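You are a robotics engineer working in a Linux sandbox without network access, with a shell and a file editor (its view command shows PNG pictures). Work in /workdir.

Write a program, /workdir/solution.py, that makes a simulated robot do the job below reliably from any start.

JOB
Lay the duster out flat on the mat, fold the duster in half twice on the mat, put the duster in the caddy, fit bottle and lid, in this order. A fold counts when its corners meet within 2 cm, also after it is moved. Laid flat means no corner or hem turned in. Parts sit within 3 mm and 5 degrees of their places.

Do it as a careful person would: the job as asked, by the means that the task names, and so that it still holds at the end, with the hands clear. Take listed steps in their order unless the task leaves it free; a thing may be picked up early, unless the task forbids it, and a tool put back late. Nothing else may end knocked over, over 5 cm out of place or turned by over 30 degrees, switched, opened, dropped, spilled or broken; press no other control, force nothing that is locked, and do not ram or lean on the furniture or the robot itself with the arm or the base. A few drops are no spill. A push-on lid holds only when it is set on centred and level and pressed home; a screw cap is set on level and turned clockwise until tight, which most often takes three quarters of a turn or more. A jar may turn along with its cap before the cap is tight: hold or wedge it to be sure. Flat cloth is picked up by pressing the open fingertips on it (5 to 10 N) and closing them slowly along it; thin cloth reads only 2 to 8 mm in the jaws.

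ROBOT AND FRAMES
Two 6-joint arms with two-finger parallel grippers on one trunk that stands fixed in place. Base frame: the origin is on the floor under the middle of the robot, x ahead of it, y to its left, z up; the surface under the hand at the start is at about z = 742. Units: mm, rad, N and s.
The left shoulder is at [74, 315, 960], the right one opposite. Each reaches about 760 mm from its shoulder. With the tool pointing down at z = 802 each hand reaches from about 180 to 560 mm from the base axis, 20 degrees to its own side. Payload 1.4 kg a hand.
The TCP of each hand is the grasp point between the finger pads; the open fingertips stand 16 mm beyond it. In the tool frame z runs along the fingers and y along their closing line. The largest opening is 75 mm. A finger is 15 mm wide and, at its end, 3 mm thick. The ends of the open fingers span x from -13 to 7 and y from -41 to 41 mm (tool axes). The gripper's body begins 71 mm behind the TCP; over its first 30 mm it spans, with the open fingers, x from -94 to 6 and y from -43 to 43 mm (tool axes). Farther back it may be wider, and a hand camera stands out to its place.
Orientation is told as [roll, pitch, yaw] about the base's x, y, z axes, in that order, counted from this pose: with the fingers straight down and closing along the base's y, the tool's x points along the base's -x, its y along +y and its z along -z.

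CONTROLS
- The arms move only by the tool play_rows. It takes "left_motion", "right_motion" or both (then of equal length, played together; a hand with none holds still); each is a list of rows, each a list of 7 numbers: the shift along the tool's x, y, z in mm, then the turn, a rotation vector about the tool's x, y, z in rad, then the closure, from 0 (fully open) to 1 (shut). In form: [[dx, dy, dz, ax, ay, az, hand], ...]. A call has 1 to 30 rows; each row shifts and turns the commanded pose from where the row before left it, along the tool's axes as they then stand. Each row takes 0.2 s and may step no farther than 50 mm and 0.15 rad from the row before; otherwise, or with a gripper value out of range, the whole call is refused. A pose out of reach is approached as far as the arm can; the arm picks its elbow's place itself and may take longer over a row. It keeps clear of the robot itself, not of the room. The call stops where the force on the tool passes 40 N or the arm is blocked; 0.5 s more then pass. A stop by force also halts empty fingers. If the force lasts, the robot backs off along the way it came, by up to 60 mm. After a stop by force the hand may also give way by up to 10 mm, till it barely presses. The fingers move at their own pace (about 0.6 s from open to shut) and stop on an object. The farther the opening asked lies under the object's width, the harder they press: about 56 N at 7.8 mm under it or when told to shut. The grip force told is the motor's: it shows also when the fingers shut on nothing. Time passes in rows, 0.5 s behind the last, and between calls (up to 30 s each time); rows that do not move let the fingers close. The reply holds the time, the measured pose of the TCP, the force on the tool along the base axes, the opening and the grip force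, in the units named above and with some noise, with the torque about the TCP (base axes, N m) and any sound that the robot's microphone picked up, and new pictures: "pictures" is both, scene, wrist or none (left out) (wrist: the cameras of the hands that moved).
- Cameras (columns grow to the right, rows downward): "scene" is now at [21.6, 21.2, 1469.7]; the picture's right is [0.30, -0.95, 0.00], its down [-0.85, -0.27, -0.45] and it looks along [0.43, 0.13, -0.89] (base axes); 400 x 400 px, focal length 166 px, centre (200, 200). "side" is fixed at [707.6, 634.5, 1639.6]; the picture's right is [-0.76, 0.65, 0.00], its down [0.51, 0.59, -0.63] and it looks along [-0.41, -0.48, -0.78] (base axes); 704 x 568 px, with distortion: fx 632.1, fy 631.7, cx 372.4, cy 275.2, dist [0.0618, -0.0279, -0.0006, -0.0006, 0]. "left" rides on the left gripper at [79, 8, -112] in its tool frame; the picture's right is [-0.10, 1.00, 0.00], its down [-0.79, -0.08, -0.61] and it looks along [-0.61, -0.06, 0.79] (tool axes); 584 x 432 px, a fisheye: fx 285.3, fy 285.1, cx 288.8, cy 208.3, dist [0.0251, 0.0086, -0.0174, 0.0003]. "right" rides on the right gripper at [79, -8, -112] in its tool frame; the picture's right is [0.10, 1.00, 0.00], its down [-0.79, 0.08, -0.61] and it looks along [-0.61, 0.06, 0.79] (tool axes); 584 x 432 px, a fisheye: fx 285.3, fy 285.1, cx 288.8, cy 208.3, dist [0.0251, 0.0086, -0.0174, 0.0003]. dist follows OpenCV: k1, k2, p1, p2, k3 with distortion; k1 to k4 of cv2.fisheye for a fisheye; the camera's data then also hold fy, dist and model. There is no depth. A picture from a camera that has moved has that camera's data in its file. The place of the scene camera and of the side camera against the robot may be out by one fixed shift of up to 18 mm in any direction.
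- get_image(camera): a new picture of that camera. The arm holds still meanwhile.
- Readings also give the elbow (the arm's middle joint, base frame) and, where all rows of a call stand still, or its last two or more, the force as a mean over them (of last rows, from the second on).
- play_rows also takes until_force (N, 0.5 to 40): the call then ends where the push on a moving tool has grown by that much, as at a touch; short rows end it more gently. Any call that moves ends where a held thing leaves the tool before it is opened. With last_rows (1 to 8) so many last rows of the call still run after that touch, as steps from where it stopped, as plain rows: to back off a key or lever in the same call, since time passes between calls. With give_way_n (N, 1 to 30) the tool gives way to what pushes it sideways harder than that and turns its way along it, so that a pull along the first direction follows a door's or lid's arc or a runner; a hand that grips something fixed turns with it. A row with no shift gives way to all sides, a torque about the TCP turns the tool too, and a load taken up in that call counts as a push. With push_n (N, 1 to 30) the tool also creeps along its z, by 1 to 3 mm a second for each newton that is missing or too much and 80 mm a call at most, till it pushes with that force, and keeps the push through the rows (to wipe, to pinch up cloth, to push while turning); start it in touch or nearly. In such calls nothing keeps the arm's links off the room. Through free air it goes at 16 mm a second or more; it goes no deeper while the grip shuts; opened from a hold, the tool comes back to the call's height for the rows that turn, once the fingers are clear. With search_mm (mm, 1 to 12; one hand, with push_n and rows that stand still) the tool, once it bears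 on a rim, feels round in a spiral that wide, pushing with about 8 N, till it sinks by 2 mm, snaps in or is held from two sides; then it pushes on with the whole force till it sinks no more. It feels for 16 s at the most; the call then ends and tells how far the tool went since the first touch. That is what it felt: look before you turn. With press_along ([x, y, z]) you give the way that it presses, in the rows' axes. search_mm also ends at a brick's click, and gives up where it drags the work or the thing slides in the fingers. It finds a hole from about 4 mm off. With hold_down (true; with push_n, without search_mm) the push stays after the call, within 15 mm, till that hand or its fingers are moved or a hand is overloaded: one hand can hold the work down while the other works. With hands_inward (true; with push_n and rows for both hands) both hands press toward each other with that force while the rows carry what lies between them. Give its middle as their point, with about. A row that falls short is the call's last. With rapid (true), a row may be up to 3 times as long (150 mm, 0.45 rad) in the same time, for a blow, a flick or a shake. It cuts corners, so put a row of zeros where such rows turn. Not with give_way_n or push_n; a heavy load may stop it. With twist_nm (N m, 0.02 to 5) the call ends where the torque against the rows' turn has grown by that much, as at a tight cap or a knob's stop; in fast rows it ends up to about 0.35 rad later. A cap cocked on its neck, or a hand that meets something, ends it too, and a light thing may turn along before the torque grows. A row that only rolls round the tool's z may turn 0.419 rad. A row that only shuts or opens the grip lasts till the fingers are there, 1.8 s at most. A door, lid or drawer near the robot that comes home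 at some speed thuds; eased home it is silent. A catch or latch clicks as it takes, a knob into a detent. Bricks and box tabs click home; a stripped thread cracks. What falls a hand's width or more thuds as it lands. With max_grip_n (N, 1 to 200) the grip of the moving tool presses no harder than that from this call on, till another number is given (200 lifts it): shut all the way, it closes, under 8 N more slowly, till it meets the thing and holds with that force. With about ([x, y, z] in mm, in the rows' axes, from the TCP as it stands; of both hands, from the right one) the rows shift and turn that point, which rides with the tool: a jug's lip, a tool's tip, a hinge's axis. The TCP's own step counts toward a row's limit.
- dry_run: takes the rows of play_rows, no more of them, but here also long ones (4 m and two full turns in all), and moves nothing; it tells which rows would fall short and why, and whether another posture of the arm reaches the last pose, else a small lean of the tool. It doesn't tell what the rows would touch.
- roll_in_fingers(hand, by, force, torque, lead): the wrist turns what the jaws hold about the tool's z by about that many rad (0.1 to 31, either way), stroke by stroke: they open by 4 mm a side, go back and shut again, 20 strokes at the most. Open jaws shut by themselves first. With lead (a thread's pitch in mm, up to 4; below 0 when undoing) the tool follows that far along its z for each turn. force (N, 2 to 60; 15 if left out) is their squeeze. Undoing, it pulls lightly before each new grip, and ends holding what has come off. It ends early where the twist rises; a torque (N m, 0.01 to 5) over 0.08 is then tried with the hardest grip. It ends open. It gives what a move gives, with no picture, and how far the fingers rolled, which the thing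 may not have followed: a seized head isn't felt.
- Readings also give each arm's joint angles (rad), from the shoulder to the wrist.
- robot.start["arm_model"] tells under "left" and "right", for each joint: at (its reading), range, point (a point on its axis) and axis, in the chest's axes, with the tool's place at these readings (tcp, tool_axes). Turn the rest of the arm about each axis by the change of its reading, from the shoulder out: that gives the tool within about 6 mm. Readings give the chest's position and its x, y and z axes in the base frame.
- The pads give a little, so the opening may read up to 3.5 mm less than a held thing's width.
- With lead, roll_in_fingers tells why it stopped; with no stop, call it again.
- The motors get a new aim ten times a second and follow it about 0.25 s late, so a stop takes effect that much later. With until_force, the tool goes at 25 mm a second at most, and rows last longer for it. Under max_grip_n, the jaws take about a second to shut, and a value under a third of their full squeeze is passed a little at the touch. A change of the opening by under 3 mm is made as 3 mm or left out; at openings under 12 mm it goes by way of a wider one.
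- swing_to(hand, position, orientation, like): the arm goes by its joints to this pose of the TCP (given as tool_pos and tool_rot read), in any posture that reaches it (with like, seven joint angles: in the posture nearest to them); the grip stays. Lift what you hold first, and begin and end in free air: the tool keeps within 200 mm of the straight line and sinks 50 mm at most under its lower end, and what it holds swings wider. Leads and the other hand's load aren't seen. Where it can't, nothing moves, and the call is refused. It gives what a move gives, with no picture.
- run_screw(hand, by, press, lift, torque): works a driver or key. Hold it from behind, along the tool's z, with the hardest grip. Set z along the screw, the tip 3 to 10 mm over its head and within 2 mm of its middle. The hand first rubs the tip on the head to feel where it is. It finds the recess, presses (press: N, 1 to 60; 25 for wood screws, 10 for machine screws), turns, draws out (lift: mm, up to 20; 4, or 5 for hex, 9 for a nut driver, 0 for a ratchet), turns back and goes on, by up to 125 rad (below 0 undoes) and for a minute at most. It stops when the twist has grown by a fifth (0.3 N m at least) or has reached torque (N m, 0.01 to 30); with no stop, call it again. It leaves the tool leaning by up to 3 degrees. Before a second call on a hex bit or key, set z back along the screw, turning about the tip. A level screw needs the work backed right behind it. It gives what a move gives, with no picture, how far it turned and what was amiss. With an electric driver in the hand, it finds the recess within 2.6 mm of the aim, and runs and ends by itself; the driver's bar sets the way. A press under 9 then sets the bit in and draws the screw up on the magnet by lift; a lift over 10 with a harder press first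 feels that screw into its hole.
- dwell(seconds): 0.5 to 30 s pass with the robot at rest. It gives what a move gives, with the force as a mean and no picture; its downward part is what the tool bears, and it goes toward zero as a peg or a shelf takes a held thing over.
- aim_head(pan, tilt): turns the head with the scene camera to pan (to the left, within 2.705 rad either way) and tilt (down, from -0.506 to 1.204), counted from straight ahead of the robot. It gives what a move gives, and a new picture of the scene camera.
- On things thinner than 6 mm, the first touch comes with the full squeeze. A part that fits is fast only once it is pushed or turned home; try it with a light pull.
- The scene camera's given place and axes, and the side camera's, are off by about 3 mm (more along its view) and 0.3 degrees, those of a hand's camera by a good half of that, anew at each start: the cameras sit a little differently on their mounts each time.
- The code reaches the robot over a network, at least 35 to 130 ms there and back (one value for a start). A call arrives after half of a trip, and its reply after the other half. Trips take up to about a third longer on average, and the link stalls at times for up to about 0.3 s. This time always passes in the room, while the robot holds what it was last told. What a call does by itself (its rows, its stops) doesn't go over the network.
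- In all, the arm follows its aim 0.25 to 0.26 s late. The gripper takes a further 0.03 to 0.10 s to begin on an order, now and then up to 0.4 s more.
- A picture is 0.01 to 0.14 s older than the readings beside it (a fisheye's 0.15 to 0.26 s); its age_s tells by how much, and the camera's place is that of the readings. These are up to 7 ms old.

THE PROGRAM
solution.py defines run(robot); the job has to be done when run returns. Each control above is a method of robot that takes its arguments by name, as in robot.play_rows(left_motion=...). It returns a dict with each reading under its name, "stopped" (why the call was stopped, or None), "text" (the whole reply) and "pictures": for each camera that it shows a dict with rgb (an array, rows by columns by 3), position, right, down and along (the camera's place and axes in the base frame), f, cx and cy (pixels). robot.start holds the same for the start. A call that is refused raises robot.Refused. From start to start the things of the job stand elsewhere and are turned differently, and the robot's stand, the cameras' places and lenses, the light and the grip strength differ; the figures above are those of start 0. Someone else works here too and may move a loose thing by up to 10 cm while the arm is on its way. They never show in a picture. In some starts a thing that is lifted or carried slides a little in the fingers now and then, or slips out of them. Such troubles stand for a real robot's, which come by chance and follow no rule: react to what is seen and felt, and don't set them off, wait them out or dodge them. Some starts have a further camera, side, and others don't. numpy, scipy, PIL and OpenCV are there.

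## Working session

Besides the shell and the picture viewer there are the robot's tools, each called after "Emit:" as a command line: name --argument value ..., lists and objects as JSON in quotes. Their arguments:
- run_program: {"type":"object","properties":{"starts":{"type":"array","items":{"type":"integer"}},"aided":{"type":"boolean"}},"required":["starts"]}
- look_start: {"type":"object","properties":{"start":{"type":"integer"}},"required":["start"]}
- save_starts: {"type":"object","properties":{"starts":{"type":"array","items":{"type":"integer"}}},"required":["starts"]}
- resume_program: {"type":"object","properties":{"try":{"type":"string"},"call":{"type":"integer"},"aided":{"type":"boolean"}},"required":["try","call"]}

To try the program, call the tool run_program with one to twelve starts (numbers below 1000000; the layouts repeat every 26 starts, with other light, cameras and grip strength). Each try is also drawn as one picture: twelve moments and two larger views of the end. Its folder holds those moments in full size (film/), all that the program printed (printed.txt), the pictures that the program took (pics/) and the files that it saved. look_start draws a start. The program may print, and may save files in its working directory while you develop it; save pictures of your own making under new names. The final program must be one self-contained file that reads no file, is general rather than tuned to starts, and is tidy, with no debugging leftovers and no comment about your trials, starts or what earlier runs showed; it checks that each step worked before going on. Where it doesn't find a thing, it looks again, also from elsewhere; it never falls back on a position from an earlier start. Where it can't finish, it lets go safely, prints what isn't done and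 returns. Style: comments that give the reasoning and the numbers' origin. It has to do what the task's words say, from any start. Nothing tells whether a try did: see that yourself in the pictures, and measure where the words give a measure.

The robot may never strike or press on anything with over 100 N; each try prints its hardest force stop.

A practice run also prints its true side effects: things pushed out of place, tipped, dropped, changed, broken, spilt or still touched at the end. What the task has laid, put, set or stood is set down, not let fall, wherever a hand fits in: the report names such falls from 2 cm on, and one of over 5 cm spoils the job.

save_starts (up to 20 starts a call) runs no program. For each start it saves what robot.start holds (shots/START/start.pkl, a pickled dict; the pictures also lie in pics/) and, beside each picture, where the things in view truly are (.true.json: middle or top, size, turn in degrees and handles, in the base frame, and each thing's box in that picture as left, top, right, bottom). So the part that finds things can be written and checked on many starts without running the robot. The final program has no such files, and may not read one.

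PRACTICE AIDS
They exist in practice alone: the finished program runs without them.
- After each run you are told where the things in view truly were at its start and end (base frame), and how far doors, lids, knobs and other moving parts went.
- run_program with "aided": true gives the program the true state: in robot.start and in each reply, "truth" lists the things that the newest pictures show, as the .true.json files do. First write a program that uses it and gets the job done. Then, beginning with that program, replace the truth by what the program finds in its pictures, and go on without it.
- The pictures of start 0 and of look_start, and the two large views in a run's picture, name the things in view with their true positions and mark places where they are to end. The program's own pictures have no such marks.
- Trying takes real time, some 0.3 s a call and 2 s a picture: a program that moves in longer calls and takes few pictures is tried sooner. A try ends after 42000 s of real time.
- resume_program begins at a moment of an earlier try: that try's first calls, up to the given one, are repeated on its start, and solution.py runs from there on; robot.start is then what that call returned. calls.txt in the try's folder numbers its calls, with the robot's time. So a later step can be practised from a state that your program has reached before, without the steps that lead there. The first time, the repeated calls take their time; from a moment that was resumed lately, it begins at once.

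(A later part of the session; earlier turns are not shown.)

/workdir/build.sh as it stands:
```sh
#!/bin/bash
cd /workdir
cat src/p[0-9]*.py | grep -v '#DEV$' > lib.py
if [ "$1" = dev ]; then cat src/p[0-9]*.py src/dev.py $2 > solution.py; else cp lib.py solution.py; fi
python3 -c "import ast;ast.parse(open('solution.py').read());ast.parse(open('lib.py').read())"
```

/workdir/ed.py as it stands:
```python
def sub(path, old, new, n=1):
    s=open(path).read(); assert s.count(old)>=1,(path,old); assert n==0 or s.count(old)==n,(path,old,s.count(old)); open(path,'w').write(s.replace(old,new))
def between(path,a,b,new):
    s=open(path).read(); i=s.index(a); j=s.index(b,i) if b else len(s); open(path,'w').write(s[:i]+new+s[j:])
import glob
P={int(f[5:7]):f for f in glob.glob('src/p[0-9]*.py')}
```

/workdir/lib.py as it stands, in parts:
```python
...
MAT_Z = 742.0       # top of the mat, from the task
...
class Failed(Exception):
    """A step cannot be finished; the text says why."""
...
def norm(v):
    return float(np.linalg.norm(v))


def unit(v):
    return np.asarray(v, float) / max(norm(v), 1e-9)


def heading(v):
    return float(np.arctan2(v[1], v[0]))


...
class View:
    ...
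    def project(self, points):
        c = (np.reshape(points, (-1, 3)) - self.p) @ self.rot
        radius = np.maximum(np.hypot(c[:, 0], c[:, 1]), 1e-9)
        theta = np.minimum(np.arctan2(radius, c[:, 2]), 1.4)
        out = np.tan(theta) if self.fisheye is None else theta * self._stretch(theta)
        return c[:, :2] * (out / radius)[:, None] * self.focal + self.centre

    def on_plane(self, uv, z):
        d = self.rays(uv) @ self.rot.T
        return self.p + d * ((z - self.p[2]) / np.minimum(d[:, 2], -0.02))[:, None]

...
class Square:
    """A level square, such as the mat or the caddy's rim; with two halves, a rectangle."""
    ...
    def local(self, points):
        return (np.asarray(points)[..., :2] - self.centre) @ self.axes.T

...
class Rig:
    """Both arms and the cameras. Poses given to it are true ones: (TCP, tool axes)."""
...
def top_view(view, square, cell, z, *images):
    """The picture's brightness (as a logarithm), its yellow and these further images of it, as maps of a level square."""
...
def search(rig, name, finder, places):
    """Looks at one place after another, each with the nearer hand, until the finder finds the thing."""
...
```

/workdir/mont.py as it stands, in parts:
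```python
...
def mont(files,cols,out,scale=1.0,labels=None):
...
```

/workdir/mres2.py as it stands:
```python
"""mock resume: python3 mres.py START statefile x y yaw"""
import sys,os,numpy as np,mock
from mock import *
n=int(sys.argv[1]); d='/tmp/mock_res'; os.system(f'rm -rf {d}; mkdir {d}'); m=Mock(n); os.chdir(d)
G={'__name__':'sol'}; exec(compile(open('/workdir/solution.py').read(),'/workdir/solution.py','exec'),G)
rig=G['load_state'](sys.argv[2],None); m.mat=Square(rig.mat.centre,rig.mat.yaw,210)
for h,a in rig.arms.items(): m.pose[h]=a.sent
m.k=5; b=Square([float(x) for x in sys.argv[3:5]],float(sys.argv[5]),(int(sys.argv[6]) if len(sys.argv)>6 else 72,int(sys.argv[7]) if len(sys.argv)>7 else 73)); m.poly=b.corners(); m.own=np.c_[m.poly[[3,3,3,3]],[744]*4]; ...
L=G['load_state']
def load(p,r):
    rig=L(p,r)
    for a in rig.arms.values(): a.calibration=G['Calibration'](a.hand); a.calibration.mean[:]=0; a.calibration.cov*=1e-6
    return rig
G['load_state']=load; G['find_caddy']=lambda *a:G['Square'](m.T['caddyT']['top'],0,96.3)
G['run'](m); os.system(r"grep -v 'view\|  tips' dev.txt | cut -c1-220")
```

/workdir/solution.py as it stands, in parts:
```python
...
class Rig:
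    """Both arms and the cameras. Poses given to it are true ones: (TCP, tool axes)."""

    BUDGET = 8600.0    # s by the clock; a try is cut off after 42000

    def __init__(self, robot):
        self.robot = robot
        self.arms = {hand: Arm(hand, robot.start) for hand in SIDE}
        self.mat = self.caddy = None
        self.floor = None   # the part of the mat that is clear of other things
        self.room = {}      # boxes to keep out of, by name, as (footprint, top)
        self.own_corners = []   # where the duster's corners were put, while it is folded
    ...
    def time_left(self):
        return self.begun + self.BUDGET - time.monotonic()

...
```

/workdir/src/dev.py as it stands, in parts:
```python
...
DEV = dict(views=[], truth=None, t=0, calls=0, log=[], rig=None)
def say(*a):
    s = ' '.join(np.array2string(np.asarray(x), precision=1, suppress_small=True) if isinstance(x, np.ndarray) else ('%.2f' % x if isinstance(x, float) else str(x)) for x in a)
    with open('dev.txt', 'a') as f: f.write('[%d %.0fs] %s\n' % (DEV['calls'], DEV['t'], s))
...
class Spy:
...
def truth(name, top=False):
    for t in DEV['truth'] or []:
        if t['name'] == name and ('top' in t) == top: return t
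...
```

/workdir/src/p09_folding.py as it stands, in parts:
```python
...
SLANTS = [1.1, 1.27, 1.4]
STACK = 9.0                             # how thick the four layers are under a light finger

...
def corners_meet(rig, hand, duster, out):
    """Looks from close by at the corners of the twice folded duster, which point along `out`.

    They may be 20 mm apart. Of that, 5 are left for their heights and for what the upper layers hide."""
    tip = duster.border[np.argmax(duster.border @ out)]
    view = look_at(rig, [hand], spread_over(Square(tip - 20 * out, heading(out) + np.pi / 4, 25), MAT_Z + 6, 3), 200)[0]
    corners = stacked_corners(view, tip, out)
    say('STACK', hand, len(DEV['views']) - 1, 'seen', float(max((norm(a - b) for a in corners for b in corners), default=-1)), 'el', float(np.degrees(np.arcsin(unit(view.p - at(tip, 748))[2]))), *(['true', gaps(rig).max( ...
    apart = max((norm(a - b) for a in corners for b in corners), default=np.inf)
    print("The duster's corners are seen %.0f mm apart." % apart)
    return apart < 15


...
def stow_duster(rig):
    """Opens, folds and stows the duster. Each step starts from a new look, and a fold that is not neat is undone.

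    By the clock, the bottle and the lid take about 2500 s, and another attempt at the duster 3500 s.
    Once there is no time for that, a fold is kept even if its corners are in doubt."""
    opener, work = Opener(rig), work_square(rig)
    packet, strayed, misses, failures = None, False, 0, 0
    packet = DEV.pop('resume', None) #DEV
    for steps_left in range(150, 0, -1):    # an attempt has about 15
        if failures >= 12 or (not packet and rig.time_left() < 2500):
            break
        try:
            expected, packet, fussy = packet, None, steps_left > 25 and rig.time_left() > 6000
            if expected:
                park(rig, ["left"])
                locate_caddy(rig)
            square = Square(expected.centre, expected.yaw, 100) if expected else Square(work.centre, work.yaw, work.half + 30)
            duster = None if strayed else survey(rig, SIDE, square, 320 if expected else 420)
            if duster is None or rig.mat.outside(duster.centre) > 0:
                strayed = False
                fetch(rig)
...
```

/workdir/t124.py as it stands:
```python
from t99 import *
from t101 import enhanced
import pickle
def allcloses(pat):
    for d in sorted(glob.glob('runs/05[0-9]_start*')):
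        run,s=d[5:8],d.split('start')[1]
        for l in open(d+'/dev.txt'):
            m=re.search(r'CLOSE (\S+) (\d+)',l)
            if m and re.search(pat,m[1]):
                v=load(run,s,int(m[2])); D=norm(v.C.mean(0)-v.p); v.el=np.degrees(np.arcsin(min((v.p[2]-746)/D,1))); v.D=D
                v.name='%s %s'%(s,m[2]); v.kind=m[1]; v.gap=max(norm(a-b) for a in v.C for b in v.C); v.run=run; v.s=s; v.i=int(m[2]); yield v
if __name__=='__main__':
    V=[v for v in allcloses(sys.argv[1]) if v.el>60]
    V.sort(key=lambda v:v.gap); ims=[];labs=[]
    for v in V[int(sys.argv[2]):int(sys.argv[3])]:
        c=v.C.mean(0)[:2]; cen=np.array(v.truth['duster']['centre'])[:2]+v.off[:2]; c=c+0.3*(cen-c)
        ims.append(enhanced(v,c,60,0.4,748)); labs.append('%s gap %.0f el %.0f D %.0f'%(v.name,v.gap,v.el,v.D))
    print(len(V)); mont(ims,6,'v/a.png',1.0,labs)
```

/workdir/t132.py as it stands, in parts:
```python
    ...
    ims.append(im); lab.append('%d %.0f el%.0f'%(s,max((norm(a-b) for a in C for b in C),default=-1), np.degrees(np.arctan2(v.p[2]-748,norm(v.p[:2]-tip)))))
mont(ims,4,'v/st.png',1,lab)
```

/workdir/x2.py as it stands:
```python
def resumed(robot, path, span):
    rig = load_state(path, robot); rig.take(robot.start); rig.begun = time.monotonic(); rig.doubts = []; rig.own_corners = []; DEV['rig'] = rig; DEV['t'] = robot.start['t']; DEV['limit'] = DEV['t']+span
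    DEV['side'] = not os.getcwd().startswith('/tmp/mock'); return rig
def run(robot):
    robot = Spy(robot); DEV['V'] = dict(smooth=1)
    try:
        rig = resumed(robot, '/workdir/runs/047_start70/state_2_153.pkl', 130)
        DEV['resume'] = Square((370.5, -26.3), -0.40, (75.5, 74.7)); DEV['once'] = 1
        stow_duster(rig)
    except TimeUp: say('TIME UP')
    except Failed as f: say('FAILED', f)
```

```bash
cd /workdir; cat > e27.py <<'EOF'
_run = run
def run(robot):
    global fit_part, close_caddy
    DEV['looks'] = 0; Rig.BUDGET = 7700.0; DEV['reject'] = 1
    left = Rig.time_left
    # fussy throughout; the first packet in the caddy is fetched out again; the parts are left out
    Rig.time_left = lambda rig: 7000 if left(rig) > 0 else -1
    def fit_part(rig, part): raise Failed("the parts are left out of this test")
    _run(Spy(robot)); say('END', int(time.monotonic() - DEV['rig'].begun))
EOF
./build.sh dev e27.py; python3 -c "import solution; print('ok')"; rm -rf old/src_059; cp -r src old/src_059
```

```text
ok
```

Emit:
run_program --starts '[146,147,148,149,150,151,152,153,154,155,156,157]' --aided true

```text
start 146: the program ran to its end; ended at 1428 s after 663 calls; force stops 0; side effects: none; picture: runs/059_start146/film.png
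truly, at the start (base frame, mm): duster middle [473.0, 5.0, 765.0], its own corners [[478.0, -7.0, 743.0], [527.0, -65.0, 743.0], [468.0, 70.0, 769.0], [521.0, 110.0, 743.0]], 19% lying open; mat top [480.0, 0.0, 742.0], turned -90.0 degrees; caddy top [440.0, -345.0, 744.0], turned -90.0 degrees; polish bottle middle [635.0, 290.0, 792.0], turned 38.0 degrees; caddy lid middle [473.0, 371.0, 760.0], turned 98.0 degrees; caddy middle [464.0, -345.0, 767.0], turned -90.0 degrees
truly, at the end (base frame, mm): duster middle [430.0, -8.0, 745.0], its own corners [[571.0, 149.0, 743.0], [576.0, -146.0, 743.0], [307.0, -171.0, 743.0], [279.0, 122.0, 752.0]], 95% lying open; mat top [480.0, 0.0, 742.0], turned -90.0 degrees; caddy top [440.0, -345.0, 744.0], turned -90.0 degrees; polish bottle middle [635.0, 290.0, 792.0], turned 38.0 degrees; caddy lid middle [473.0, 371.0, 760.0], turned 98.0 degrees; caddy middle [464.0, -345.0, 767.0], turned -90.0 degrees
The duster's corners are seen 9 mm apart.
The duster's corners are seen 11 mm apart.
Stopped: the duster is not folded and in the caddy. Not done: lay the duster flat, fold it twice and put it in the caddy; fit the bottle; fit the lid.

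start 147: the program ran to its end; ended at 1262 s after 562 calls; force stops 0; side effects: none; picture: runs/059_start147/film.png
truly, at the start (base frame, mm): duster middle [434.0, 84.0, 768.0], its own corners [[439.0, 86.0, 745.0], [483.0, 11.0, 743.0], [402.0, 122.0, 774.0], [444.0, 184.0, 745.0]], 18% lying open; mat top [480.0, 100.0, 742.0], turned -90.0 degrees; caddy top [440.0, -245.0, 744.0], turned -90.0 degrees; polish bottle middle [624.0, 383.0, 792.0], turned 105.0 degrees; caddy lid middle [438.0, 506.0, 760.0], turned -176.0 degrees; caddy middle [464.0, -245.0, 767.0], turned -90.0 degrees
truly, at the end (base frame, mm): duster middle [367.0, 85.0, 753.0], its own corners [[283.0, 111.0, 746.0], [348.0, -27.0, 765.0], [315.0, 236.0, 745.0], [515.0, 165.0, 748.0]], 42% lying open; mat top [480.0, 100.0, 742.0], turned -90.0 degrees; caddy top [440.0, -245.0, 744.0], turned -90.0 degrees; polish bottle middle [624.0, 383.0, 792.0], turned 105.0 degrees; caddy lid middle [438.0, 506.0, 760.0], turned -176.0 degrees; caddy middle [464.0, -245.0, 767.0], turned -90.0 degrees
The duster's corners are seen 20 mm apart.
Stopped: the duster is not folded and in the caddy. Not done: lay the duster flat, fold it twice and put it in the caddy; fit the bottle; fit the lid.

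start 148: the program ran to its end; ended at 1309 s after 613 calls; force stops 0; side effects: none; picture: runs/059_start148/film.png
truly, at the start (base frame, mm): duster middle [535.0, -40.0, 763.0], its own corners [[529.0, -44.0, 743.0], [564.0, -136.0, 743.0], [505.0, -8.0, 769.0], [555.0, 39.0, 743.0]], 23% lying open; mat top [480.0, 0.0, 742.0], turned -90.0 degrees; caddy top [440.0, -345.0, 744.0], turned -90.0 degrees; polish bottle middle [536.0, 275.0, 792.0], turned -32.0 degrees; caddy lid middle [487.0, 455.0, 760.0], turned -69.0 degrees; caddy middle [464.0, -345.0, 767.0], turned -90.0 degrees
truly, at the end (base frame, mm): duster middle [476.0, -14.0, 744.0], its own corners [[317.0, -150.0, 747.0], [600.0, -159.0, 743.0], [636.0, 123.0, 743.0], [340.0, 144.0, 743.0]], 100% lying open; mat top [480.0, 0.0, 742.0], turned -90.0 degrees; caddy top [440.0, -345.0, 744.0], turned -90.0 degrees; polish bottle middle [536.0, 275.0, 792.0], turned -32.0 degrees; caddy lid middle [487.0, 455.0, 760.0], turned -69.0 degrees; caddy middle [464.0, -345.0, 767.0], turned -90.0 degrees
The duster's corners are seen 11 mm apart.
The duster's corners are seen 10 mm apart.
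Stopped: the duster is not folded and in the caddy. Not done: lay the duster flat, fold it twice and put it in the caddy; fit the bottle; fit the lid.

start 149: the program ran to its end; ended at 1335 s after 627 calls; force stops 0; side effects: none; picture: runs/059_start149/film.png
truly, at the start (base frame, mm): duster middle [392.0, -75.0, 768.0], its own corners [[390.0, -62.0, 749.0], [429.0, -136.0, 743.0], [384.0, -26.0, 785.0], [393.0, 32.0, 743.0]], 17% lying open; mat top [380.0, -50.0, 742.0], turned -90.0 degrees; caddy top [340.0, -395.0, 744.0], turned -90.0 degrees; polish bottle middle [385.0, 191.0, 792.0], turned -104.0 degrees; caddy lid middle [412.0, 375.0, 760.0], turned 144.0 degrees; caddy middle [364.0, -395.0, 767.0], turned -90.0 degrees
truly, at the end (base frame, mm): duster middle [385.0, -17.0, 747.0], its own corners [[521.0, 100.0, 743.0], [247.0, 98.0, 743.0], [243.0, -143.0, 750.0], [519.0, -158.0, 750.0]], 80% lying open; mat top [380.0, -50.0, 742.0], turned -90.0 degrees; caddy top [340.0, -395.0, 744.0], turned -90.0 degrees; polish bottle middle [385.0, 191.0, 792.0], turned -102.0 degrees; caddy lid middle [412.0, 375.0, 760.0], turned 144.0 degrees; caddy middle [364.0, -395.0, 767.0], turned -90.0 degrees
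The duster's corners are seen 21 mm apart.
The duster's corners are seen 10 mm apart.
Stopped: the duster is not folded and in the caddy. Not done: lay the duster flat, fold it twice and put it in the caddy; fit the bottle; fit the lid.

start 150: the program ran to its end; ended at 1421 s after 638 calls; force stops 0; side effects: none; picture: runs/059_start150/film.png
truly, at the start (base frame, mm): duster middle [479.0, 58.0, 764.0], its own corners [[471.0, 53.0, 743.0], [506.0, -30.0, 746.0], [464.0, 77.0, 759.0], [508.0, 153.0, 743.0]], 23% lying open; mat top [430.0, 100.0, 742.0], turned -90.0 degrees; caddy top [390.0, -245.0, 744.0], turned -90.0 degrees; polish bottle middle [505.0, 457.0, 792.0], turned -162.0 degrees; caddy lid middle [334.0, 409.0, 760.0], turned 177.0 degrees; caddy middle [414.0, -245.0, 767.0], turned -90.0 degrees
truly, at the end (base frame, mm): duster middle [406.0, 69.0, 744.0], its own corners [[542.0, 229.0, 749.0], [253.0, 204.0, 747.0], [269.0, -93.0, 743.0], [560.0, -61.0, 753.0]], 98% lying open; mat top [430.0, 100.0, 742.0], turned -90.0 degrees; caddy top [390.0, -245.0, 744.0], turned -90.0 degrees; polish bottle middle [505.0, 457.0, 792.0], turned -162.0 degrees; caddy lid middle [334.0, 409.0, 760.0], turned 177.0 degrees; caddy middle [414.0, -245.0, 767.0], turned -90.0 degrees
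while handling the duster: the first fold is not neat
The duster's corners are seen 10 mm apart.
The duster's corners are seen 18 mm apart.
while handling the duster: stopped in row 6 (left hand): the arm was blocked (arm near the other arm); the commanded pose is now the measured one
Stopped: the duster is not folded and in the caddy. Not done: lay the duster flat, fold it twice and put it in the caddy; fit the bottle; fit the lid.

start 151: the program ran to its end; ended at 1321 s after 607 calls; force stops 0; side effects: none; picture: runs/059_start151/film.png
truly, at the start (base frame, mm): duster middle [474.0, 124.0, 765.0], its own corners [[465.0, 121.0, 743.0], [479.0, 39.0, 743.0], [483.0, 162.0, 760.0], [529.0, 197.0, 743.0]], 22% lying open; mat top [430.0, 150.0, 742.0], turned -90.0 degrees; caddy top [390.0, -195.0, 744.0], turned -90.0 degrees; polish bottle middle [611.0, 562.0, 792.0], turned 89.0 degrees; caddy lid middle [383.0, 462.0, 760.0], turned -89.0 degrees; caddy middle [414.0, -195.0, 767.0], turned -90.0 degrees
truly, at the end (base frame, mm): duster middle [488.0, 118.0, 751.0], its own corners [[563.0, 246.0, 743.0], [403.0, 152.0, 755.0], [533.0, -56.0, 743.0], [349.0, 96.0, 743.0]], 40% lying open; mat top [430.0, 150.0, 742.0], turned -90.0 degrees; caddy top [390.0, -195.0, 744.0], turned -90.0 degrees; polish bottle middle [611.0, 562.0, 792.0], turned 89.0 degrees; caddy lid middle [383.0, 462.0, 760.0], turned -89.0 degrees; caddy middle [414.0, -195.0, 767.0], turned -90.0 degrees
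The duster's corners are seen 18 mm apart.
The duster's corners are seen 1 mm apart.
The duster's corners are seen 12 mm apart.
Stopped: the duster is not folded and in the caddy. Not done: lay the duster flat, fold it twice and put it in the caddy; fit the bottle; fit the lid.

start 152: the program ran to its end; ended at 1216 s after 555 calls; force stops 0; side effects: none; picture: runs/059_start152/film.png
truly, at the start (base frame, mm): duster middle [453.0, -52.0, 763.0], its own corners [[439.0, -59.0, 744.0], [476.0, -139.0, 743.0], [438.0, -12.0, 768.0], [487.0, 41.0, 743.0]], 20% lying open; mat top [430.0, -50.0, 742.0], turned -90.0 degrees; caddy top [390.0, -395.0, 744.0], turned -90.0 degrees; polish bottle middle [705.0, 241.0, 792.0], turned -111.0 degrees; caddy lid middle [374.0, 264.0, 760.0], turned -84.0 degrees; caddy middle [414.0, -395.0, 767.0], turned -90.0 degrees
truly, at the end (base frame, mm): duster middle [411.0, -53.0, 744.0], its own corners [[541.0, 96.0, 743.0], [559.0, -186.0, 743.0], [269.0, -203.0, 743.0], [272.0, 88.0, 751.0]], 94% lying open; mat top [430.0, -50.0, 742.0], turned -90.0 degrees; caddy top [390.0, -395.0, 744.0], turned -90.0 degrees; polish bottle middle [705.0, 241.0, 792.0], turned -111.0 degrees; caddy lid middle [374.0, 264.0, 760.0], turned -84.0 degrees; caddy middle [414.0, -395.0, 767.0], turned -90.0 degrees
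The duster's corners are seen 28 mm apart.
Stopped: the duster is not folded and in the caddy. Not done: lay the duster flat, fold it twice and put it in the caddy; fit the bottle; fit the lid.

start 153: the program ran to its end; ended at 1250 s after 570 calls; force stops 0; side effects: none; picture: runs/059_start153/film.png
truly, at the start (base frame, mm): duster middle [452.0, 56.0, 765.0], its own corners [[450.0, 42.0, 743.0], [514.0, -10.0, 743.0], [431.0, 122.0, 765.0], [433.0, 160.0, 743.0]], 22% lying open; mat top [480.0, 50.0, 742.0], turned -90.0 degrees; caddy top [440.0, -295.0, 744.0], turned -90.0 degrees; polish bottle middle [590.0, 370.0, 792.0], turned -10.0 degrees; caddy lid middle [399.0, 454.0, 760.0], turned -177.0 degrees; caddy middle [464.0, -295.0, 767.0], turned -90.0 degrees
truly, at the end (base frame, mm): duster middle [437.0, -282.0, 752.0], its own corners [[372.0, -212.0, 745.0], [365.0, -217.0, 751.0], [364.0, -214.0, 752.0], [397.0, -203.0, 753.0]], 25% lying open; mat top [480.0, 50.0, 742.0], turned -90.0 degrees; caddy top [440.0, -295.0, 744.0], turned -90.0 degrees; polish bottle middle [590.0, 370.0, 792.0], turned -10.0 degrees; caddy lid middle [399.0, 454.0, 760.0], turned -177.0 degrees; caddy middle [464.0, -295.0, 767.0], turned -90.0 degrees
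The duster's corners are seen 8 mm apart.
The duster's corners are seen 19 mm apart.
The duster's corners are seen 12 mm apart.
The duster's corners are seen 35 mm apart.
Stopped: the duster is not folded and in the caddy. Not done: lay the duster flat, fold it twice and put it in the caddy; fit the bottle; fit the lid.

start 154: the program ran to its end; ended at 1437 s after 647 calls; force stops 0; side effects: none; picture: runs/059_start154/film.png
truly, at the start (base frame, mm): duster middle [447.0, 56.0, 769.0], its own corners [[445.0, 64.0, 746.0], [468.0, -24.0, 743.0], [445.0, 114.0, 778.0], [463.0, 168.0, 743.0]], 19% lying open; mat top [480.0, 50.0, 742.0], turned -90.0 degrees; caddy top [440.0, -295.0, 744.0], turned -90.0 degrees; polish bottle middle [493.0, 309.0, 792.0], turned 132.0 degrees; caddy lid middle [482.0, 474.0, 760.0], turned 161.0 degrees; caddy middle [464.0, -295.0, 767.0], turned -90.0 degrees
truly, at the end (base frame, mm): duster middle [528.0, -30.0, 753.0], its own corners [[610.0, 139.0, 743.0], [589.0, -115.0, 749.0], [414.0, -120.0, 754.0], [550.0, -59.0, 743.0]], 34% lying open; mat top [480.0, 50.0, 742.0], turned -90.0 degrees; caddy top [440.0, -295.0, 744.0], turned -90.0 degrees; polish bottle middle [493.0, 309.0, 792.0], turned 132.0 degrees; caddy lid middle [482.0, 474.0, 760.0], turned 161.0 degrees; caddy middle [464.0, -295.0, 767.0], turned -90.0 degrees
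The duster's corners are seen 3 mm apart.
The duster's corners are seen 30 mm apart.
while handling the duster: the first fold is not neat
Stopped: the duster is not folded and in the caddy. Not done: lay the duster flat, fold it twice and put it in the caddy; fit the bottle; fit the lid.

start 155: the program ran to its end; ended at 1337 s after 599 calls; force stops 0; side effects: none; picture: runs/059_start155/film.png
truly, at the start (base frame, mm): duster middle [354.0, 34.0, 765.0], its own corners [[357.0, 35.0, 744.0], [401.0, -26.0, 743.0], [374.0, 81.0, 770.0], [386.0, 148.0, 744.0]], 22% lying open; mat top [380.0, 0.0, 742.0], turned -90.0 degrees; caddy top [340.0, -345.0, 744.0], turned -90.0 degrees; polish bottle middle [563.0, 372.0, 792.0], turned 135.0 degrees; caddy lid middle [355.0, 411.0, 760.0], turned -108.0 degrees; caddy middle [364.0, -345.0, 767.0], turned -90.0 degrees
truly, at the end (base frame, mm): duster middle [486.0, 23.0, 749.0], its own corners [[529.0, -171.0, 756.0], [347.0, -20.0, 770.0], [453.0, 200.0, 743.0], [481.0, 100.0, 754.0]], 63% lying open; mat top [380.0, 0.0, 742.0], turned -90.0 degrees; caddy top [340.0, -345.0, 744.0], turned -90.0 degrees; polish bottle middle [563.0, 372.0, 792.0], turned 135.0 degrees; caddy lid middle [355.0, 411.0, 760.0], turned -108.0 degrees; caddy middle [364.0, -345.0, 767.0], turned -90.0 degrees
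The duster's corners are seen 16 mm apart.
The duster's corners are seen 9 mm apart.
The duster's corners are seen 6 mm apart.
Stopped: the duster is not folded and in the caddy. Not done: lay the duster flat, fold it twice and put it in the caddy; fit the bottle; fit the lid.

start 156: the program ran to its end; ended at 1332 s after 605 calls; force stops 0; side effects: none; picture: runs/059_start156/film.png
truly, at the start (base frame, mm): duster middle [467.0, 121.0, 766.0], its own corners [[461.0, 108.0, 743.0], [478.0, 26.0, 743.0], [466.0, 182.0, 780.0], [530.0, 202.0, 743.0]], 20% lying open; mat top [380.0, 100.0, 742.0], turned -90.0 degrees; caddy top [340.0, -245.0, 744.0], turned -90.0 degrees; polish bottle middle [534.0, 366.0, 792.0], turned 109.0 degrees; caddy lid middle [282.0, 457.0, 760.0], turned -96.0 degrees; caddy middle [364.0, -245.0, 767.0], turned -90.0 degrees
truly, at the end (base frame, mm): duster middle [364.0, 68.0, 746.0], its own corners [[491.0, 216.0, 743.0], [504.0, -67.0, 756.0], [245.0, -25.0, 758.0], [268.0, 192.0, 764.0]], 78% lying open; mat top [380.0, 100.0, 742.0], turned -90.0 degrees; caddy top [340.0, -245.0, 744.0], turned -90.0 degrees; polish bottle middle [534.0, 366.0, 792.0], turned 109.0 degrees; caddy lid middle [282.0, 457.0, 760.0], turned -96.0 degrees; caddy middle [364.0, -245.0, 767.0], turned -90.0 degrees
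The duster's corners are seen 0 mm apart.
The duster's corners are seen 0 mm apart.
Stopped: the duster is not folded and in the caddy. Not done: lay the duster flat, fold it twice and put it in the caddy; fit the bottle; fit the lid.

start 157: the program ran to its end; ended at 1199 s after 553 calls; force stops 0; side effects: none; picture: runs/059_start157/film.png
truly, at the start (base frame, mm): duster middle [525.0, 111.0, 762.0], its own corners [[526.0, 112.0, 743.0], [572.0, 33.0, 743.0], [507.0, 166.0, 758.0], [540.0, 235.0, 744.0]], 23% lying open; mat top [480.0, 100.0, 742.0], turned -90.0 degrees; caddy top [440.0, -245.0, 744.0], turned -90.0 degrees; polish bottle middle [554.0, 347.0, 792.0], turned 99.0 degrees; caddy lid middle [420.0, 531.0, 760.0], turned -156.0 degrees; caddy middle [464.0, -245.0, 767.0], turned -90.0 degrees
truly, at the end (base frame, mm): duster middle [446.0, 63.0, 744.0], its own corners [[291.0, 202.0, 743.0], [575.0, 206.0, 754.0], [593.0, -80.0, 746.0], [313.0, -91.0, 743.0]], 96% lying open; mat top [480.0, 100.0, 742.0], turned -90.0 degrees; caddy top [440.0, -245.0, 744.0], turned -90.0 degrees; polish bottle middle [554.0, 347.0, 792.0], turned 99.0 degrees; caddy lid middle [420.0, 531.0, 760.0], turned -156.0 degrees; caddy middle [464.0, -245.0, 767.0], turned -90.0 degrees
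The duster's corners are seen 6 mm apart.
The duster's corners are seen 3 mm apart.
Stopped: the duster is not folded and in the caddy. Not done: lay the duster flat, fold it twice and put it in the caddy; fit the bottle; fit the lid.
```

```bash
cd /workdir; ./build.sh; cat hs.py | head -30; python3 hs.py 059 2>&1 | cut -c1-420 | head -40
```

```text
import sys,re,glob
for d in sorted(glob.glob('runs/%s_start*'%sys.argv[1])):
    o=[]; last=None
    for l in open(d+'/dev.txt'):
        m=re.match(r'\[\d+ (\d+)s\] (.*)',l)
        if not m: continue
        t,s=m[1],m[2]
        if s.startswith('ROUND'): sp=float(s.split()[3]); o.append('%.0f'%(sp*100)); last=sp
        elif s.startswith('flat?') and last and last>0.955 and '(' not in o[-1] and o[-1].isdigit():
            f,c=([float(x) for x in g.split()] for g in re.findall(r'\[(.*?)\]',s)); o[-1]+='(%.0f,%.0f)'%(max(f),max(c))
        elif s.startswith('IRON'): o.append('i')
        elif s.startswith('lay way'): o.append('L')
        elif s.startswith('SPIN'): o.append('spin')
        elif s.startswith('drape'): o.append('**F@'+t)
        elif s.startswith('FAILED'): o.append('X')
    print(d.split('start')[1],' '.join(o))
146 17 L L 49 L 98(8,5) i 99(7,4) i 100(3,3) spin 99(12,4) i 100(4,5) **F@350 L 36 L 39 L 83 i 93 i 92 i 97(9,7) i 96(12,10) i 99(4,10) L 81 i 92 i i 91 L 96(13,7) i 97(9,7) i 99(9,6) i 95 i 99(10,5) i 96(12,5) L 89 i 95 i 97(10,6) i 95 i 96(8,6) i 93 i 96(11,8) L 83 i
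147 15 L 46 L L 50 L 93 i 95 i 94 i 96(19,5) i 95 i 95 L 99(6,5) i 100(4,4) i 99(4,5) spin 99(11,5) i 100(4,3) **F@632 26 L 44 L L 46 L L 33 L 37 L L
148 20 L 26 L 54 L L 87 i 92 i 93 i 98(7,10) i 99(2,11) L 92 i 99(4,5) i 101(3,4) spin 96(22,11) i 98(8,5) i 99(4,4) **F@663 L 62 L 92 i 93 i 98(8,13) i 99(4,13) L 92 i 98(6,12) i 100(2,13) i 98(5,13) L 93 i 98(4,13) i 99(4,13) i 98(5,14) i
149 15 L 31 L L 81 i 85 i 91 i 99(8,5) i 96(9,6) i 98(6,6) spin 95 i 97(7,4) **F@521 25 L L 77 L 88 i 95 i 99(14,4) i 96(12,4) i 99(4,3) spin 95 i 98(7,5) i 98(8,4) i 99(4,4) **F@1030 L L
150 20 L 38 L L 83 i 84 L 82 i 86 i i 88 L 89 i 92 i 96(14,6) i 96(10,4) i 97(10,5) i 97(13,5) spin 97(18,12) i 98(11,5) i 97(10,4) **F@728 X 48 L 90 i 95 i 98(10,5) i 100(3,4) **F@915 L L 75 L 85 i 90 i 97(13,6) i 99(4,4) i X 97(10,4) i
151 18 L L 83 i 93 i 96(22,9) i 97(19,11) i 98(7,6) spin 98(15,6) i 100(4,4) L 91 i 97(25,5) i i 99(11,4) i 99(15,12) L 91 i 98(14,5) i 99(4,4) i 99(3,3) **F@625 25 L L 75 L 89 i 97(7,8) i 99(4,8) **F@965 L L 40 L
152 17 L 41 L 42 L L L 81 i 82 L 83 i 97(14,4) i 100(4,4) **F@535 25 L 27 L 40 L L 68 L 86 i 94 i 96(16,8) i 98(10,8) i 95 i 98(11,10) L 84 i 91 i
153 19 L 49 L L 83 i 91 i 97(7,5) i 96(9,5) i 98(6,6) **F@405 L 30 L 20 L 75 L 76 L 84 i 95 i 98(6,7) i 98(5,9) i 97(8,5) i 98(5,4) spin 98(9,5) i 99(5,4) **F@1096
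154 18 L L 86 i 94 i 99(5,11) i 99(3,7) spin 91 i 95 i 99(4,5) **F@376 L 35 L 49 L 61 L 85 i 91 i 94 i 96(12,9) i 95 i 97(10,9) L 89 i 94 i 93 i 98(15,5) i 96(20,4) i 99(12,4) i 100(6,4) spin 93 i 99(7,5) i 100(4,7) **F@1256 X 50 L L
155 20 L 64 L 89 i 93 i 97(13,2) i 98(8,4) i 98(7,2) i 98(5,3) **F@344 25 L 47 L 90 i 94 i 94 i 94 i 97(9,5) i 97(12,6) i 99(4,4) **F@758 L 28 L 39 L 42 L L 49 L L L
156 18 L 31 L 31 L 39 L L 79 L 85 i 88 i 91 i 94 i 95 i 96(13,14) i 97(10,5) L 86 i 93 i 98(8,16) i 98(7,15) i 98(6,13) i 98(5,13) i 99(5,14) L 86 i 94 i 99(7,15) i 96(14,7) i 98(9,6) i i 99(6,8) **F@1052 L L
157 21 L L 87 i 88 L 91 i 97(9,7) i 98(9,5) i 98(8,6) **F@330 L 31 L 26 L 34 L 43 L L 56 L L 88 i 92 i 92 i 98(12,12) i L 84 i 89 i 97(11,10) i
```

```bash
cd /workdir; for d in runs/059_start*; do echo "== ${d:14}"; grep -h "STACK\|OFFWALL\|PK held\|FORCED\|FAILED" $d/dev.txt | sed 's/(along,left,z).* max/max/; s/open.* w / w /; s/ el [0-9.]*//; s/ off [0-9.]*//; s/^\[[0-9]* //' | cut -c1-70 | tr '\n' '|'; echo; done; grep -n "^class Opener" -A112 src/p08*.py | cut -d- -f2- | grep -v "#DEV" | cut -c1-175
```

```text
== 146
437s] STACK left 37 seen 9.03 true 10.68|456s] PK held max 11.36  w 6.20|497s] STACK right 41 seen 11.28 true 13.56|497s] FORCED REJECT|
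== 147
724s] STACK left 56 seen 20.06 true 21.59|
== 148
750s] STACK left 57 seen 11.01 true 16.55|769s] PK held max 14.35  w 6.40|810s] STACK right 61 seen 9.79 true 14.90|810s] FORCED REJECT|
== 149
612s] STACK left 47 seen 20.66 true 15.75|1119s] STACK left 86 seen 10.24 true 12.37|1138s] PK held max 25.57  w 9.90|1158s] OFFWALL [  0.1 -12. ]|1173s] OFFWALL [  0.1 -12. ]|1188s] OFFWALL [  0. -12.]|
== 150
759s] FAILED the first fold is not neat|1005s] STACK left 78 seen 10.33 true 12.73|1024s] PK held max 12.53  w 6.80|1066s] STACK right 82 seen 17.64 true 17.03|1378s] FAILED stopped in row 6 (left hand): the arm was blocked (arm n|
== 151
714s] STACK left 59 seen 18.26 true 18.17|1051s] STACK left 86 seen 0.62 true 15.17|1069s] PK held max 15.26  w 6.40|1105s] STACK right 90 seen 12.15 true 14.53|1105s] FORCED REJECT|
== 152
624s] STACK left 48 seen 28.18 true 25.38|
== 153
492s] STACK left 38 seen 7.66 true 13.60|510s] PK held max 12.73  w 7.00|550s] STACK right 42 seen 18.55 true 19.67|1188s] STACK left 91 seen 12.18 true 18.89|1208s] PK held max 16.79  w 6.20|1246s] STACK right 95 seen 35.30 true 34.99|
== 154
468s] STACK left 37 seen 2.73 true 20.12|486s] PK held max 21.10  w 5.90|525s] STACK right 41 seen 30.40 true 28.18|1288s] FAILED the first fold is not neat|
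== 155
432s] STACK left 37 seen 15.71 true 21.00|845s] STACK left 70 seen 8.97 true 13.08|863s] PK held max 12.08  w 4.40|906s] STACK right 74 seen 5.61 true 10.25|906s] FORCED REJECT|
== 156
1143s] STACK left 85 seen 0.00 true 21.10|1162s] PK held max 20.59  w 6.50|1202s] STACK right 89 seen 0.00 true 21.28|1202s] FORCED REJECT|
== 157
417s] STACK left 37 seen 6.25 true 6.16|436s] PK held max 7.35  w 6.70|476s] STACK right 41 seen 3.27 true 8.66|476s] FORCED REJECT|
370:class Opener:
    """Chooses the next step toward a flat duster, and remembers what has been tried."""

    def __init__(self, rig):
        self.rig = rig
        self.before, self.ironed_from, self.stuck = 0.0, 0.0, 0   # its spread before the last lift and the last ironing
        self.pinched, self.ironed = [], []     # where the hands last held it; the ways it has been ironed since
        self.askew, self.spun = False, False   # since then: whether its grain was seen to lie wrong, and has been turned
        self.leeway = 8.5                      # what a corner may lack; a flat one seems to lack up to 7 mm

    def hems_to_iron(self, duster):
        """The hem that was held comes first, as the slack lies there; then the worst of the others.

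        Each corner is ironed once at least. A hem is ironed twice only where little is left to do."""
        hems = hems_of(duster, self.rig.mat)
        if duster.spread < 0.8 or max(max(hem.lack, 1.5 * hem.bulge) for hem in hems) > 95 or len(self.ironed) >= 4 + 2 * (duster.spread > 0.93):
            return
        if self.ironed and duster.spread < min(self.ironed_from + 0.015, 0.91):    # what is left are turned-in parts, which only lifting frees
            return
        for hem in hems:
            hem.done = sum(hem.out @ way > 0.7 for way in self.ironed)
            hem.held = bool(self.pinched) and hem.out @ unit(np.mean(self.pinched, axis=0)[:2] - duster.centre) > 0.7
            # It is to lie on the mat, and no farther off than the hands can reach to fold it.
            hem.off = max(8 - self.rig.floor.room(duster.border, -hem.out), (hem.out[0] < -0.7) * (duster.centre[0] - 500))
        for index, hem in enumerate(hems):
            hem.fresh = (not hem.done) * ((not hems[index - 1].done) + (not hems[index - 3].done))   # corners not yet ironed
            if hem.held and not hem.done:
                yield hem, max(hem.slack + 12, hem.off + 10, 15)
        for hem in sorted(hems, key=lambda hem: 15 * hem.done - 1.5 * hem.flaw - 4 * hem.fresh):
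            flawed = hem.flaw > 7 or hem.cut > 13 or hem.off > 4 or self.rig.mat.outside(np.array(hem.ends)).max() > -3
            if (flawed and hem.done <= (duster.spread > 0.93)) or hem.fresh == max(1, *(other.fresh for other in hems)):
                yield hem, max(hem.bulge + 8, hem.off + 10)

    def is_flat(self, duster):
        """The least that can turn in is 21 mm of the weave: that cuts 15 mm off a corner, or 20 off a side.

        Less than that are ripples and curled tips. They would make the corners miss, so they are worked on as long as that may help."""
        hems, mat = hems_of(duster, self.rig.mat), self.rig.mat
        return (not duster.unseen and duster.spread > 0.962 and mat.outside(duster.border).max() < 2
                and all(hem.flaw < 13 and hem.cut < min(self.leeway, 13) for hem in hems) and not any(self.hems_to_iron(duster)))

    def is_done(self, duster):
        """The weave gives along one diagonal, and its ripples run that way. Unless that is from near right to far left,
        the second fold shears the layers apart. Light and grain alone make the one look up to 1.3 times the other."""
        if duster.spread > 0.88 and not self.spun:
            self.askew |= duster.grain(duster.rectangle(self.rig.floor.axes[0])) > 1.33
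        return not self.askew and self.is_flat(duster)

    def step(self, duster):
        if self.askew and self.is_flat(duster):
            self.askew, self.spun = False, True
            if spin(self.rig, duster):
                ways = [hem.out for hem in hems_of(duster, self.rig.mat) if any(hem.out @ way > 0.7 for way in self.ironed)]
                self.pinched, self.ironed, self.ironed_from = [], [left_of(way) for way in ways], 0.0
            return
        for hem, outward in self.hems_to_iron(duster):
            self.ironed.append(hem.out)
            self.ironed_from = 0.0
            if iron(self.rig, hem, outward):
                self.ironed_from = duster.spread
                return
        if self.is_flat(duster):    # what was left to iron is out of reach
            return
        # A round that opened nothing would only repeat itself: two layers were pinched as one.
        failed = duster.spread < min(self.before + 0.03, 0.62) or (abs(duster.spread - self.before) < 0.004 and duster.spread < 0.9)
        self.stuck, self.before, self.ironed = self.stuck + failed, 0.0 if failed else duster.spread, []
        self.askew = self.spun = False
        self.leeway += 1.5 * (duster.spread > 0.962)    # a curl may outlast all handling
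        spread_once(self.rig, duster, self.stuck * failed, self.pinched)
        self.pinched = [arm.tips() for arm in self.rig.arms.values()]
```

```bash
cd /workdir; cat > t136.py <<'EOF'
from t124 import *
from lib import *
ims=[];lab=[]
for s,i in ((156,85),(156,89),(154,37),(151,86),(148,57),(153,91),(155,37),(149,47)):
    v=load('059',str(s),i); c=v.C.mean(0)[:2]; cen=np.array(v.truth['duster']['centre'])[:2]+v.off[:2]; out=unit(c-cen)
    sq=Square(c-25*out,heading(-out)-np.pi/4,50)
    light,cl=top_view(v,sq,0.5,MAT_Z+6)[:2]
    e=np.clip(140+(light-np.median(light[cl]))*500,0,255)*cl; im=cv2.cvtColor(cv2.resize(e.astype(np.uint8),None,fx=1.5,fy=1.5),cv2.COLOR_GRAY2BGR)
    for k,p in enumerate(v.C):
        w=v.on_plane(v.project(p),MAT_Z+6)[0]; q=(sq.local(w[:2])+50)*3; cv2.circle(im,(int(q[1]),int(q[0])),3,(0,0,255),1); cv2.putText(im,'%d:%d'%(k,p[2]-742),(int(q[1])+4,int(q[0])+4),0,0.35,(0,255,0),1)
    ims.append(im); lab.append('%d %d gap %.0f xy %.0f'%(s,i,max(norm(a-b) for a in v.C for b in v.C),max(norm((a-b)[:2]) for a in v.C for b in v.C)))
L=[l for l in open('runs/059_start149/dev.txt') if re.match(r'\[\d+ 11[2-9]\ds',l)]
print(''.join(l[:190]+('\n' if len(l)>190 else '') for l in L if 'view' in l or 'OFF' in l or 'slid' in l or 'caddy' in l))
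for l in L:
    m=re.search(r'view (\d+) (look_at|gather_edge)',l)
    if m and len(ims)<12:
        v=load('059','149',int(m[1])); ims.append(cv2.resize(v.rgb[...,::-1],None,fx=0.55,fy=0.55)[:,10:311]); lab.append('149 '+m[1])
mont(ims,4,'v/st.png',1,lab)
EOF
python3 t136.py
```

```text
[525 1123s] view 87 gather_edge right 181 [-0.1 -0.4 -0.3 -0.   0.   0. ] [[306, 144, 745], [307, 142, 743], [307, 143, 750], [297, 141, 743]] 0.26
[541 1158s] view 88 look_at right 130 [ 0.9  0.3 -0.1 -0.  -0.1 -0.1] [[323, -264, 790], [358, -241, 781], [264, -333, 751], [264, -332, 745]] 0.28
[541 1158s] OFFWALL [  0.1 -12. ]
[547 1168s] slid right lacking [-4.8  7.6] z 749.00 F [-6.3  3.8  2.5]
[550 1173s] view 89 look_at right 52 [ 0.   0.3  0.   0.   0.  -0. ] [[332, -293, 812], [365, -261, 810], [269, -356, 751], [269, -355, 745]] 0.28
[550 1173s] OFFWALL [  0.1 -12. ]
[556 1182s] slid right lacking [-3.   5.6] z 749.37 F [-6.9  4.4  0.8]
[559 1188s] view 90 look_at right 0 [0. 0. 0. 0. 0. 0.] [[367, -301, 798], [399, -309, 802], [272, -370, 751], [272, -369, 745]] 0.26
[559 1188s] OFFWALL [  0. -12.]
[565 1196s] slid right lacking [-3.2  6.1] z 749.29 F [-5.9  4.4  2.4]
```

View /workdir/v/st.png

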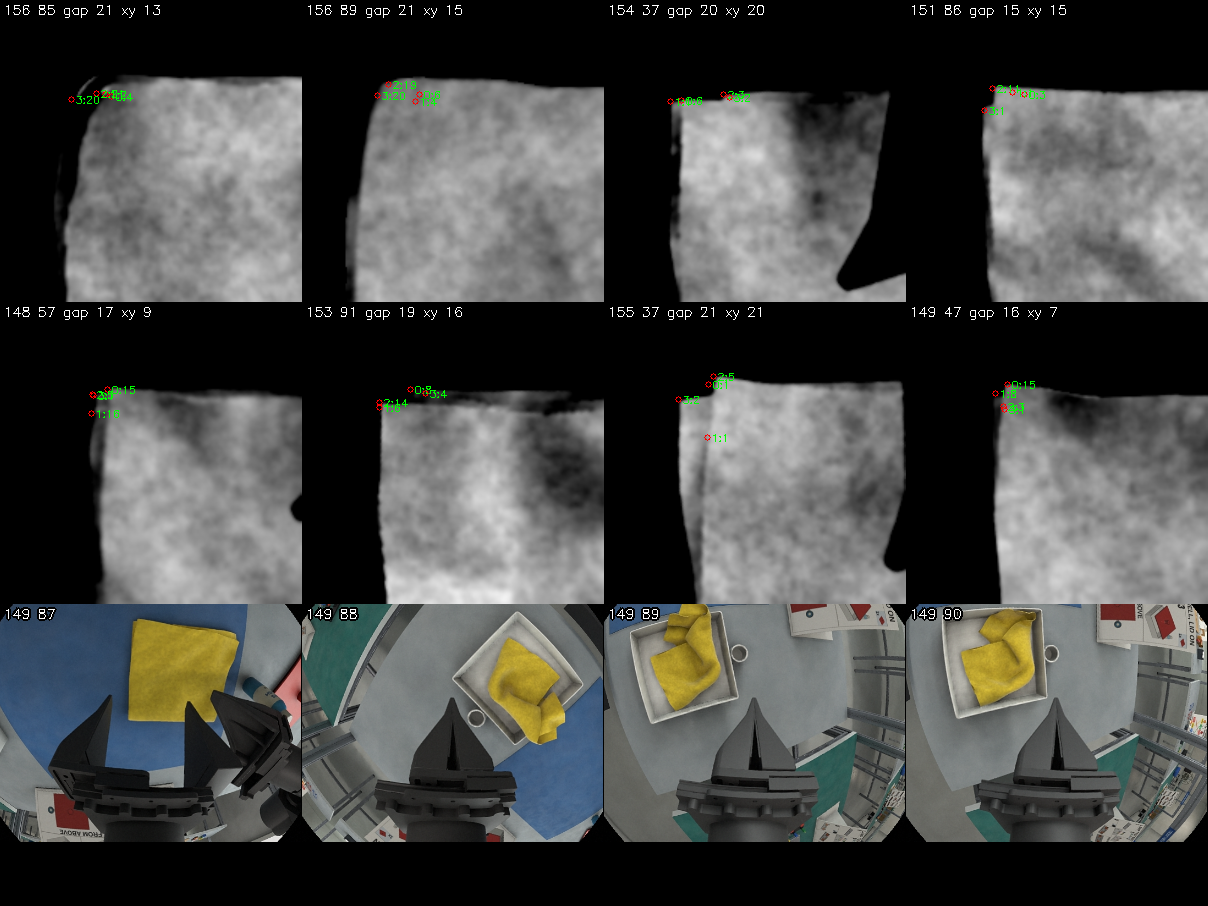

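```bash
cd /workdir; cat > pp.py <<'EOF'
from ed import *
sub(P[9], '''Of that, 5 are left for their heights and for what the upper layers hide."""''', '''Of that, 5 are left for their heights and for what the upper layers hide,
    as long as there is time for four more attempts."""''')
sub(P[9], "    return apart < 15\n", "    return apart < (15 if rig.time_left() > PARTS_TIME + 5 * ATTEMPT_TIME else 19)\n")
sub(P[9], "time for four more attempts", "time for five more attempts")
sub(P[9], "STACK = 9.0 ", "PARTS_TIME, ATTEMPT_TIME = 1500, 3500   # s by the clock: for the bottle and the lid; for a quick new attempt at the duster\nSTACK = 9.0 ")
sub(P[9], '''    By the clock, the bottle and the lid take about 2500 s, and another attempt at the duster 3500 s.
    Once there is no time for that, a fold is kept even if its corners are in doubt."""''', '''    Once there is no time for another attempt, a fold is kept even if its corners are in doubt."""''')
sub(P[9], '''    for steps_left in range(150, 0, -1):    # an attempt has about 15
        if failures >= 12 or (not packet and rig.time_left() < 2500):''', '''    for steps_left in range(300, 0, -1):    # an attempt has about 20
        if failures >= 12 or (not packet and rig.time_left() < PARTS_TIME):''')
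sub(P[9], "steps_left > 25 and rig.time_left() > 6000", "steps_left > 30 and rig.time_left() > PARTS_TIME + ATTEMPT_TIME")
sub(P[8], "            flawed = hem.flaw > 7 or hem.cut", "            flawed = hem.flaw > ripple or hem.cut")
sub(P[8], "        for hem in sorted(hems, key=lambda hem: 15 * hem.done", "        ripple = 7 if len(self.ironed) < 4 else 11     # further strokes mostly shift ripples from hem to hem\n        for hem in sorted(hems, key=lambda hem: 15 * hem.done")
sub(P[3], "BUDGET = 8600.0 ", "BUDGET = 11000.0 ")
EOF
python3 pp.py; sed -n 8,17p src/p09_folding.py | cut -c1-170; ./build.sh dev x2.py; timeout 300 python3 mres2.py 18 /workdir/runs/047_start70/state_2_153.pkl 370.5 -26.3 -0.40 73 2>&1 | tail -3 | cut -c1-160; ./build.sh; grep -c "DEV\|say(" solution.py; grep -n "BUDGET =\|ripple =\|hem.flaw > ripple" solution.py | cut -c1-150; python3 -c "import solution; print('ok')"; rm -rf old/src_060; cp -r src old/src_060
```

```text
# The strip that this gives would hang in flutes, so its end is laid over instead.
# ----------------------------------------------------------------------------

FOLD_BITE = 44.0
HANG = DUSTER / 2 - FOLD_BITE / 2       # what hangs below the jaws
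SLANTS = [1.1, 1.27, 1.4]
PARTS_TIME, ATTEMPT_TIME = 1500, 3500   # s by the clock: for the bottle and the lid; for a quick new attempt at the duster
STACK = 9.0                             # how thick the four layers are under a light finger


[39 66s] STACK right 10 seen 0.52 el 87.54 true 0.00 off 350.98
The duster's corners are seen 0 mm apart.
The duster's corners are seen 1 mm apart.
0
679:    BUDGET = 11000.0    # s by the clock; a try is cut off after 42000
1526:        ripple = np.exp(-((x - y) / 25)**2 / 2 - ((x + y) / 3)**2 / 2) * (((x + y) / 3)**2 - 1)
2231:        ripple = 7 if len(self.ironed) < 4 else 11     # further strokes mostly shift ripples from hem to hem
2233:            flawed = hem.flaw > ripple or hem.cut > 13 or hem.off > 4 or self.rig.mat.outside(np.array(hem.ends)).max() > -3
ok
```

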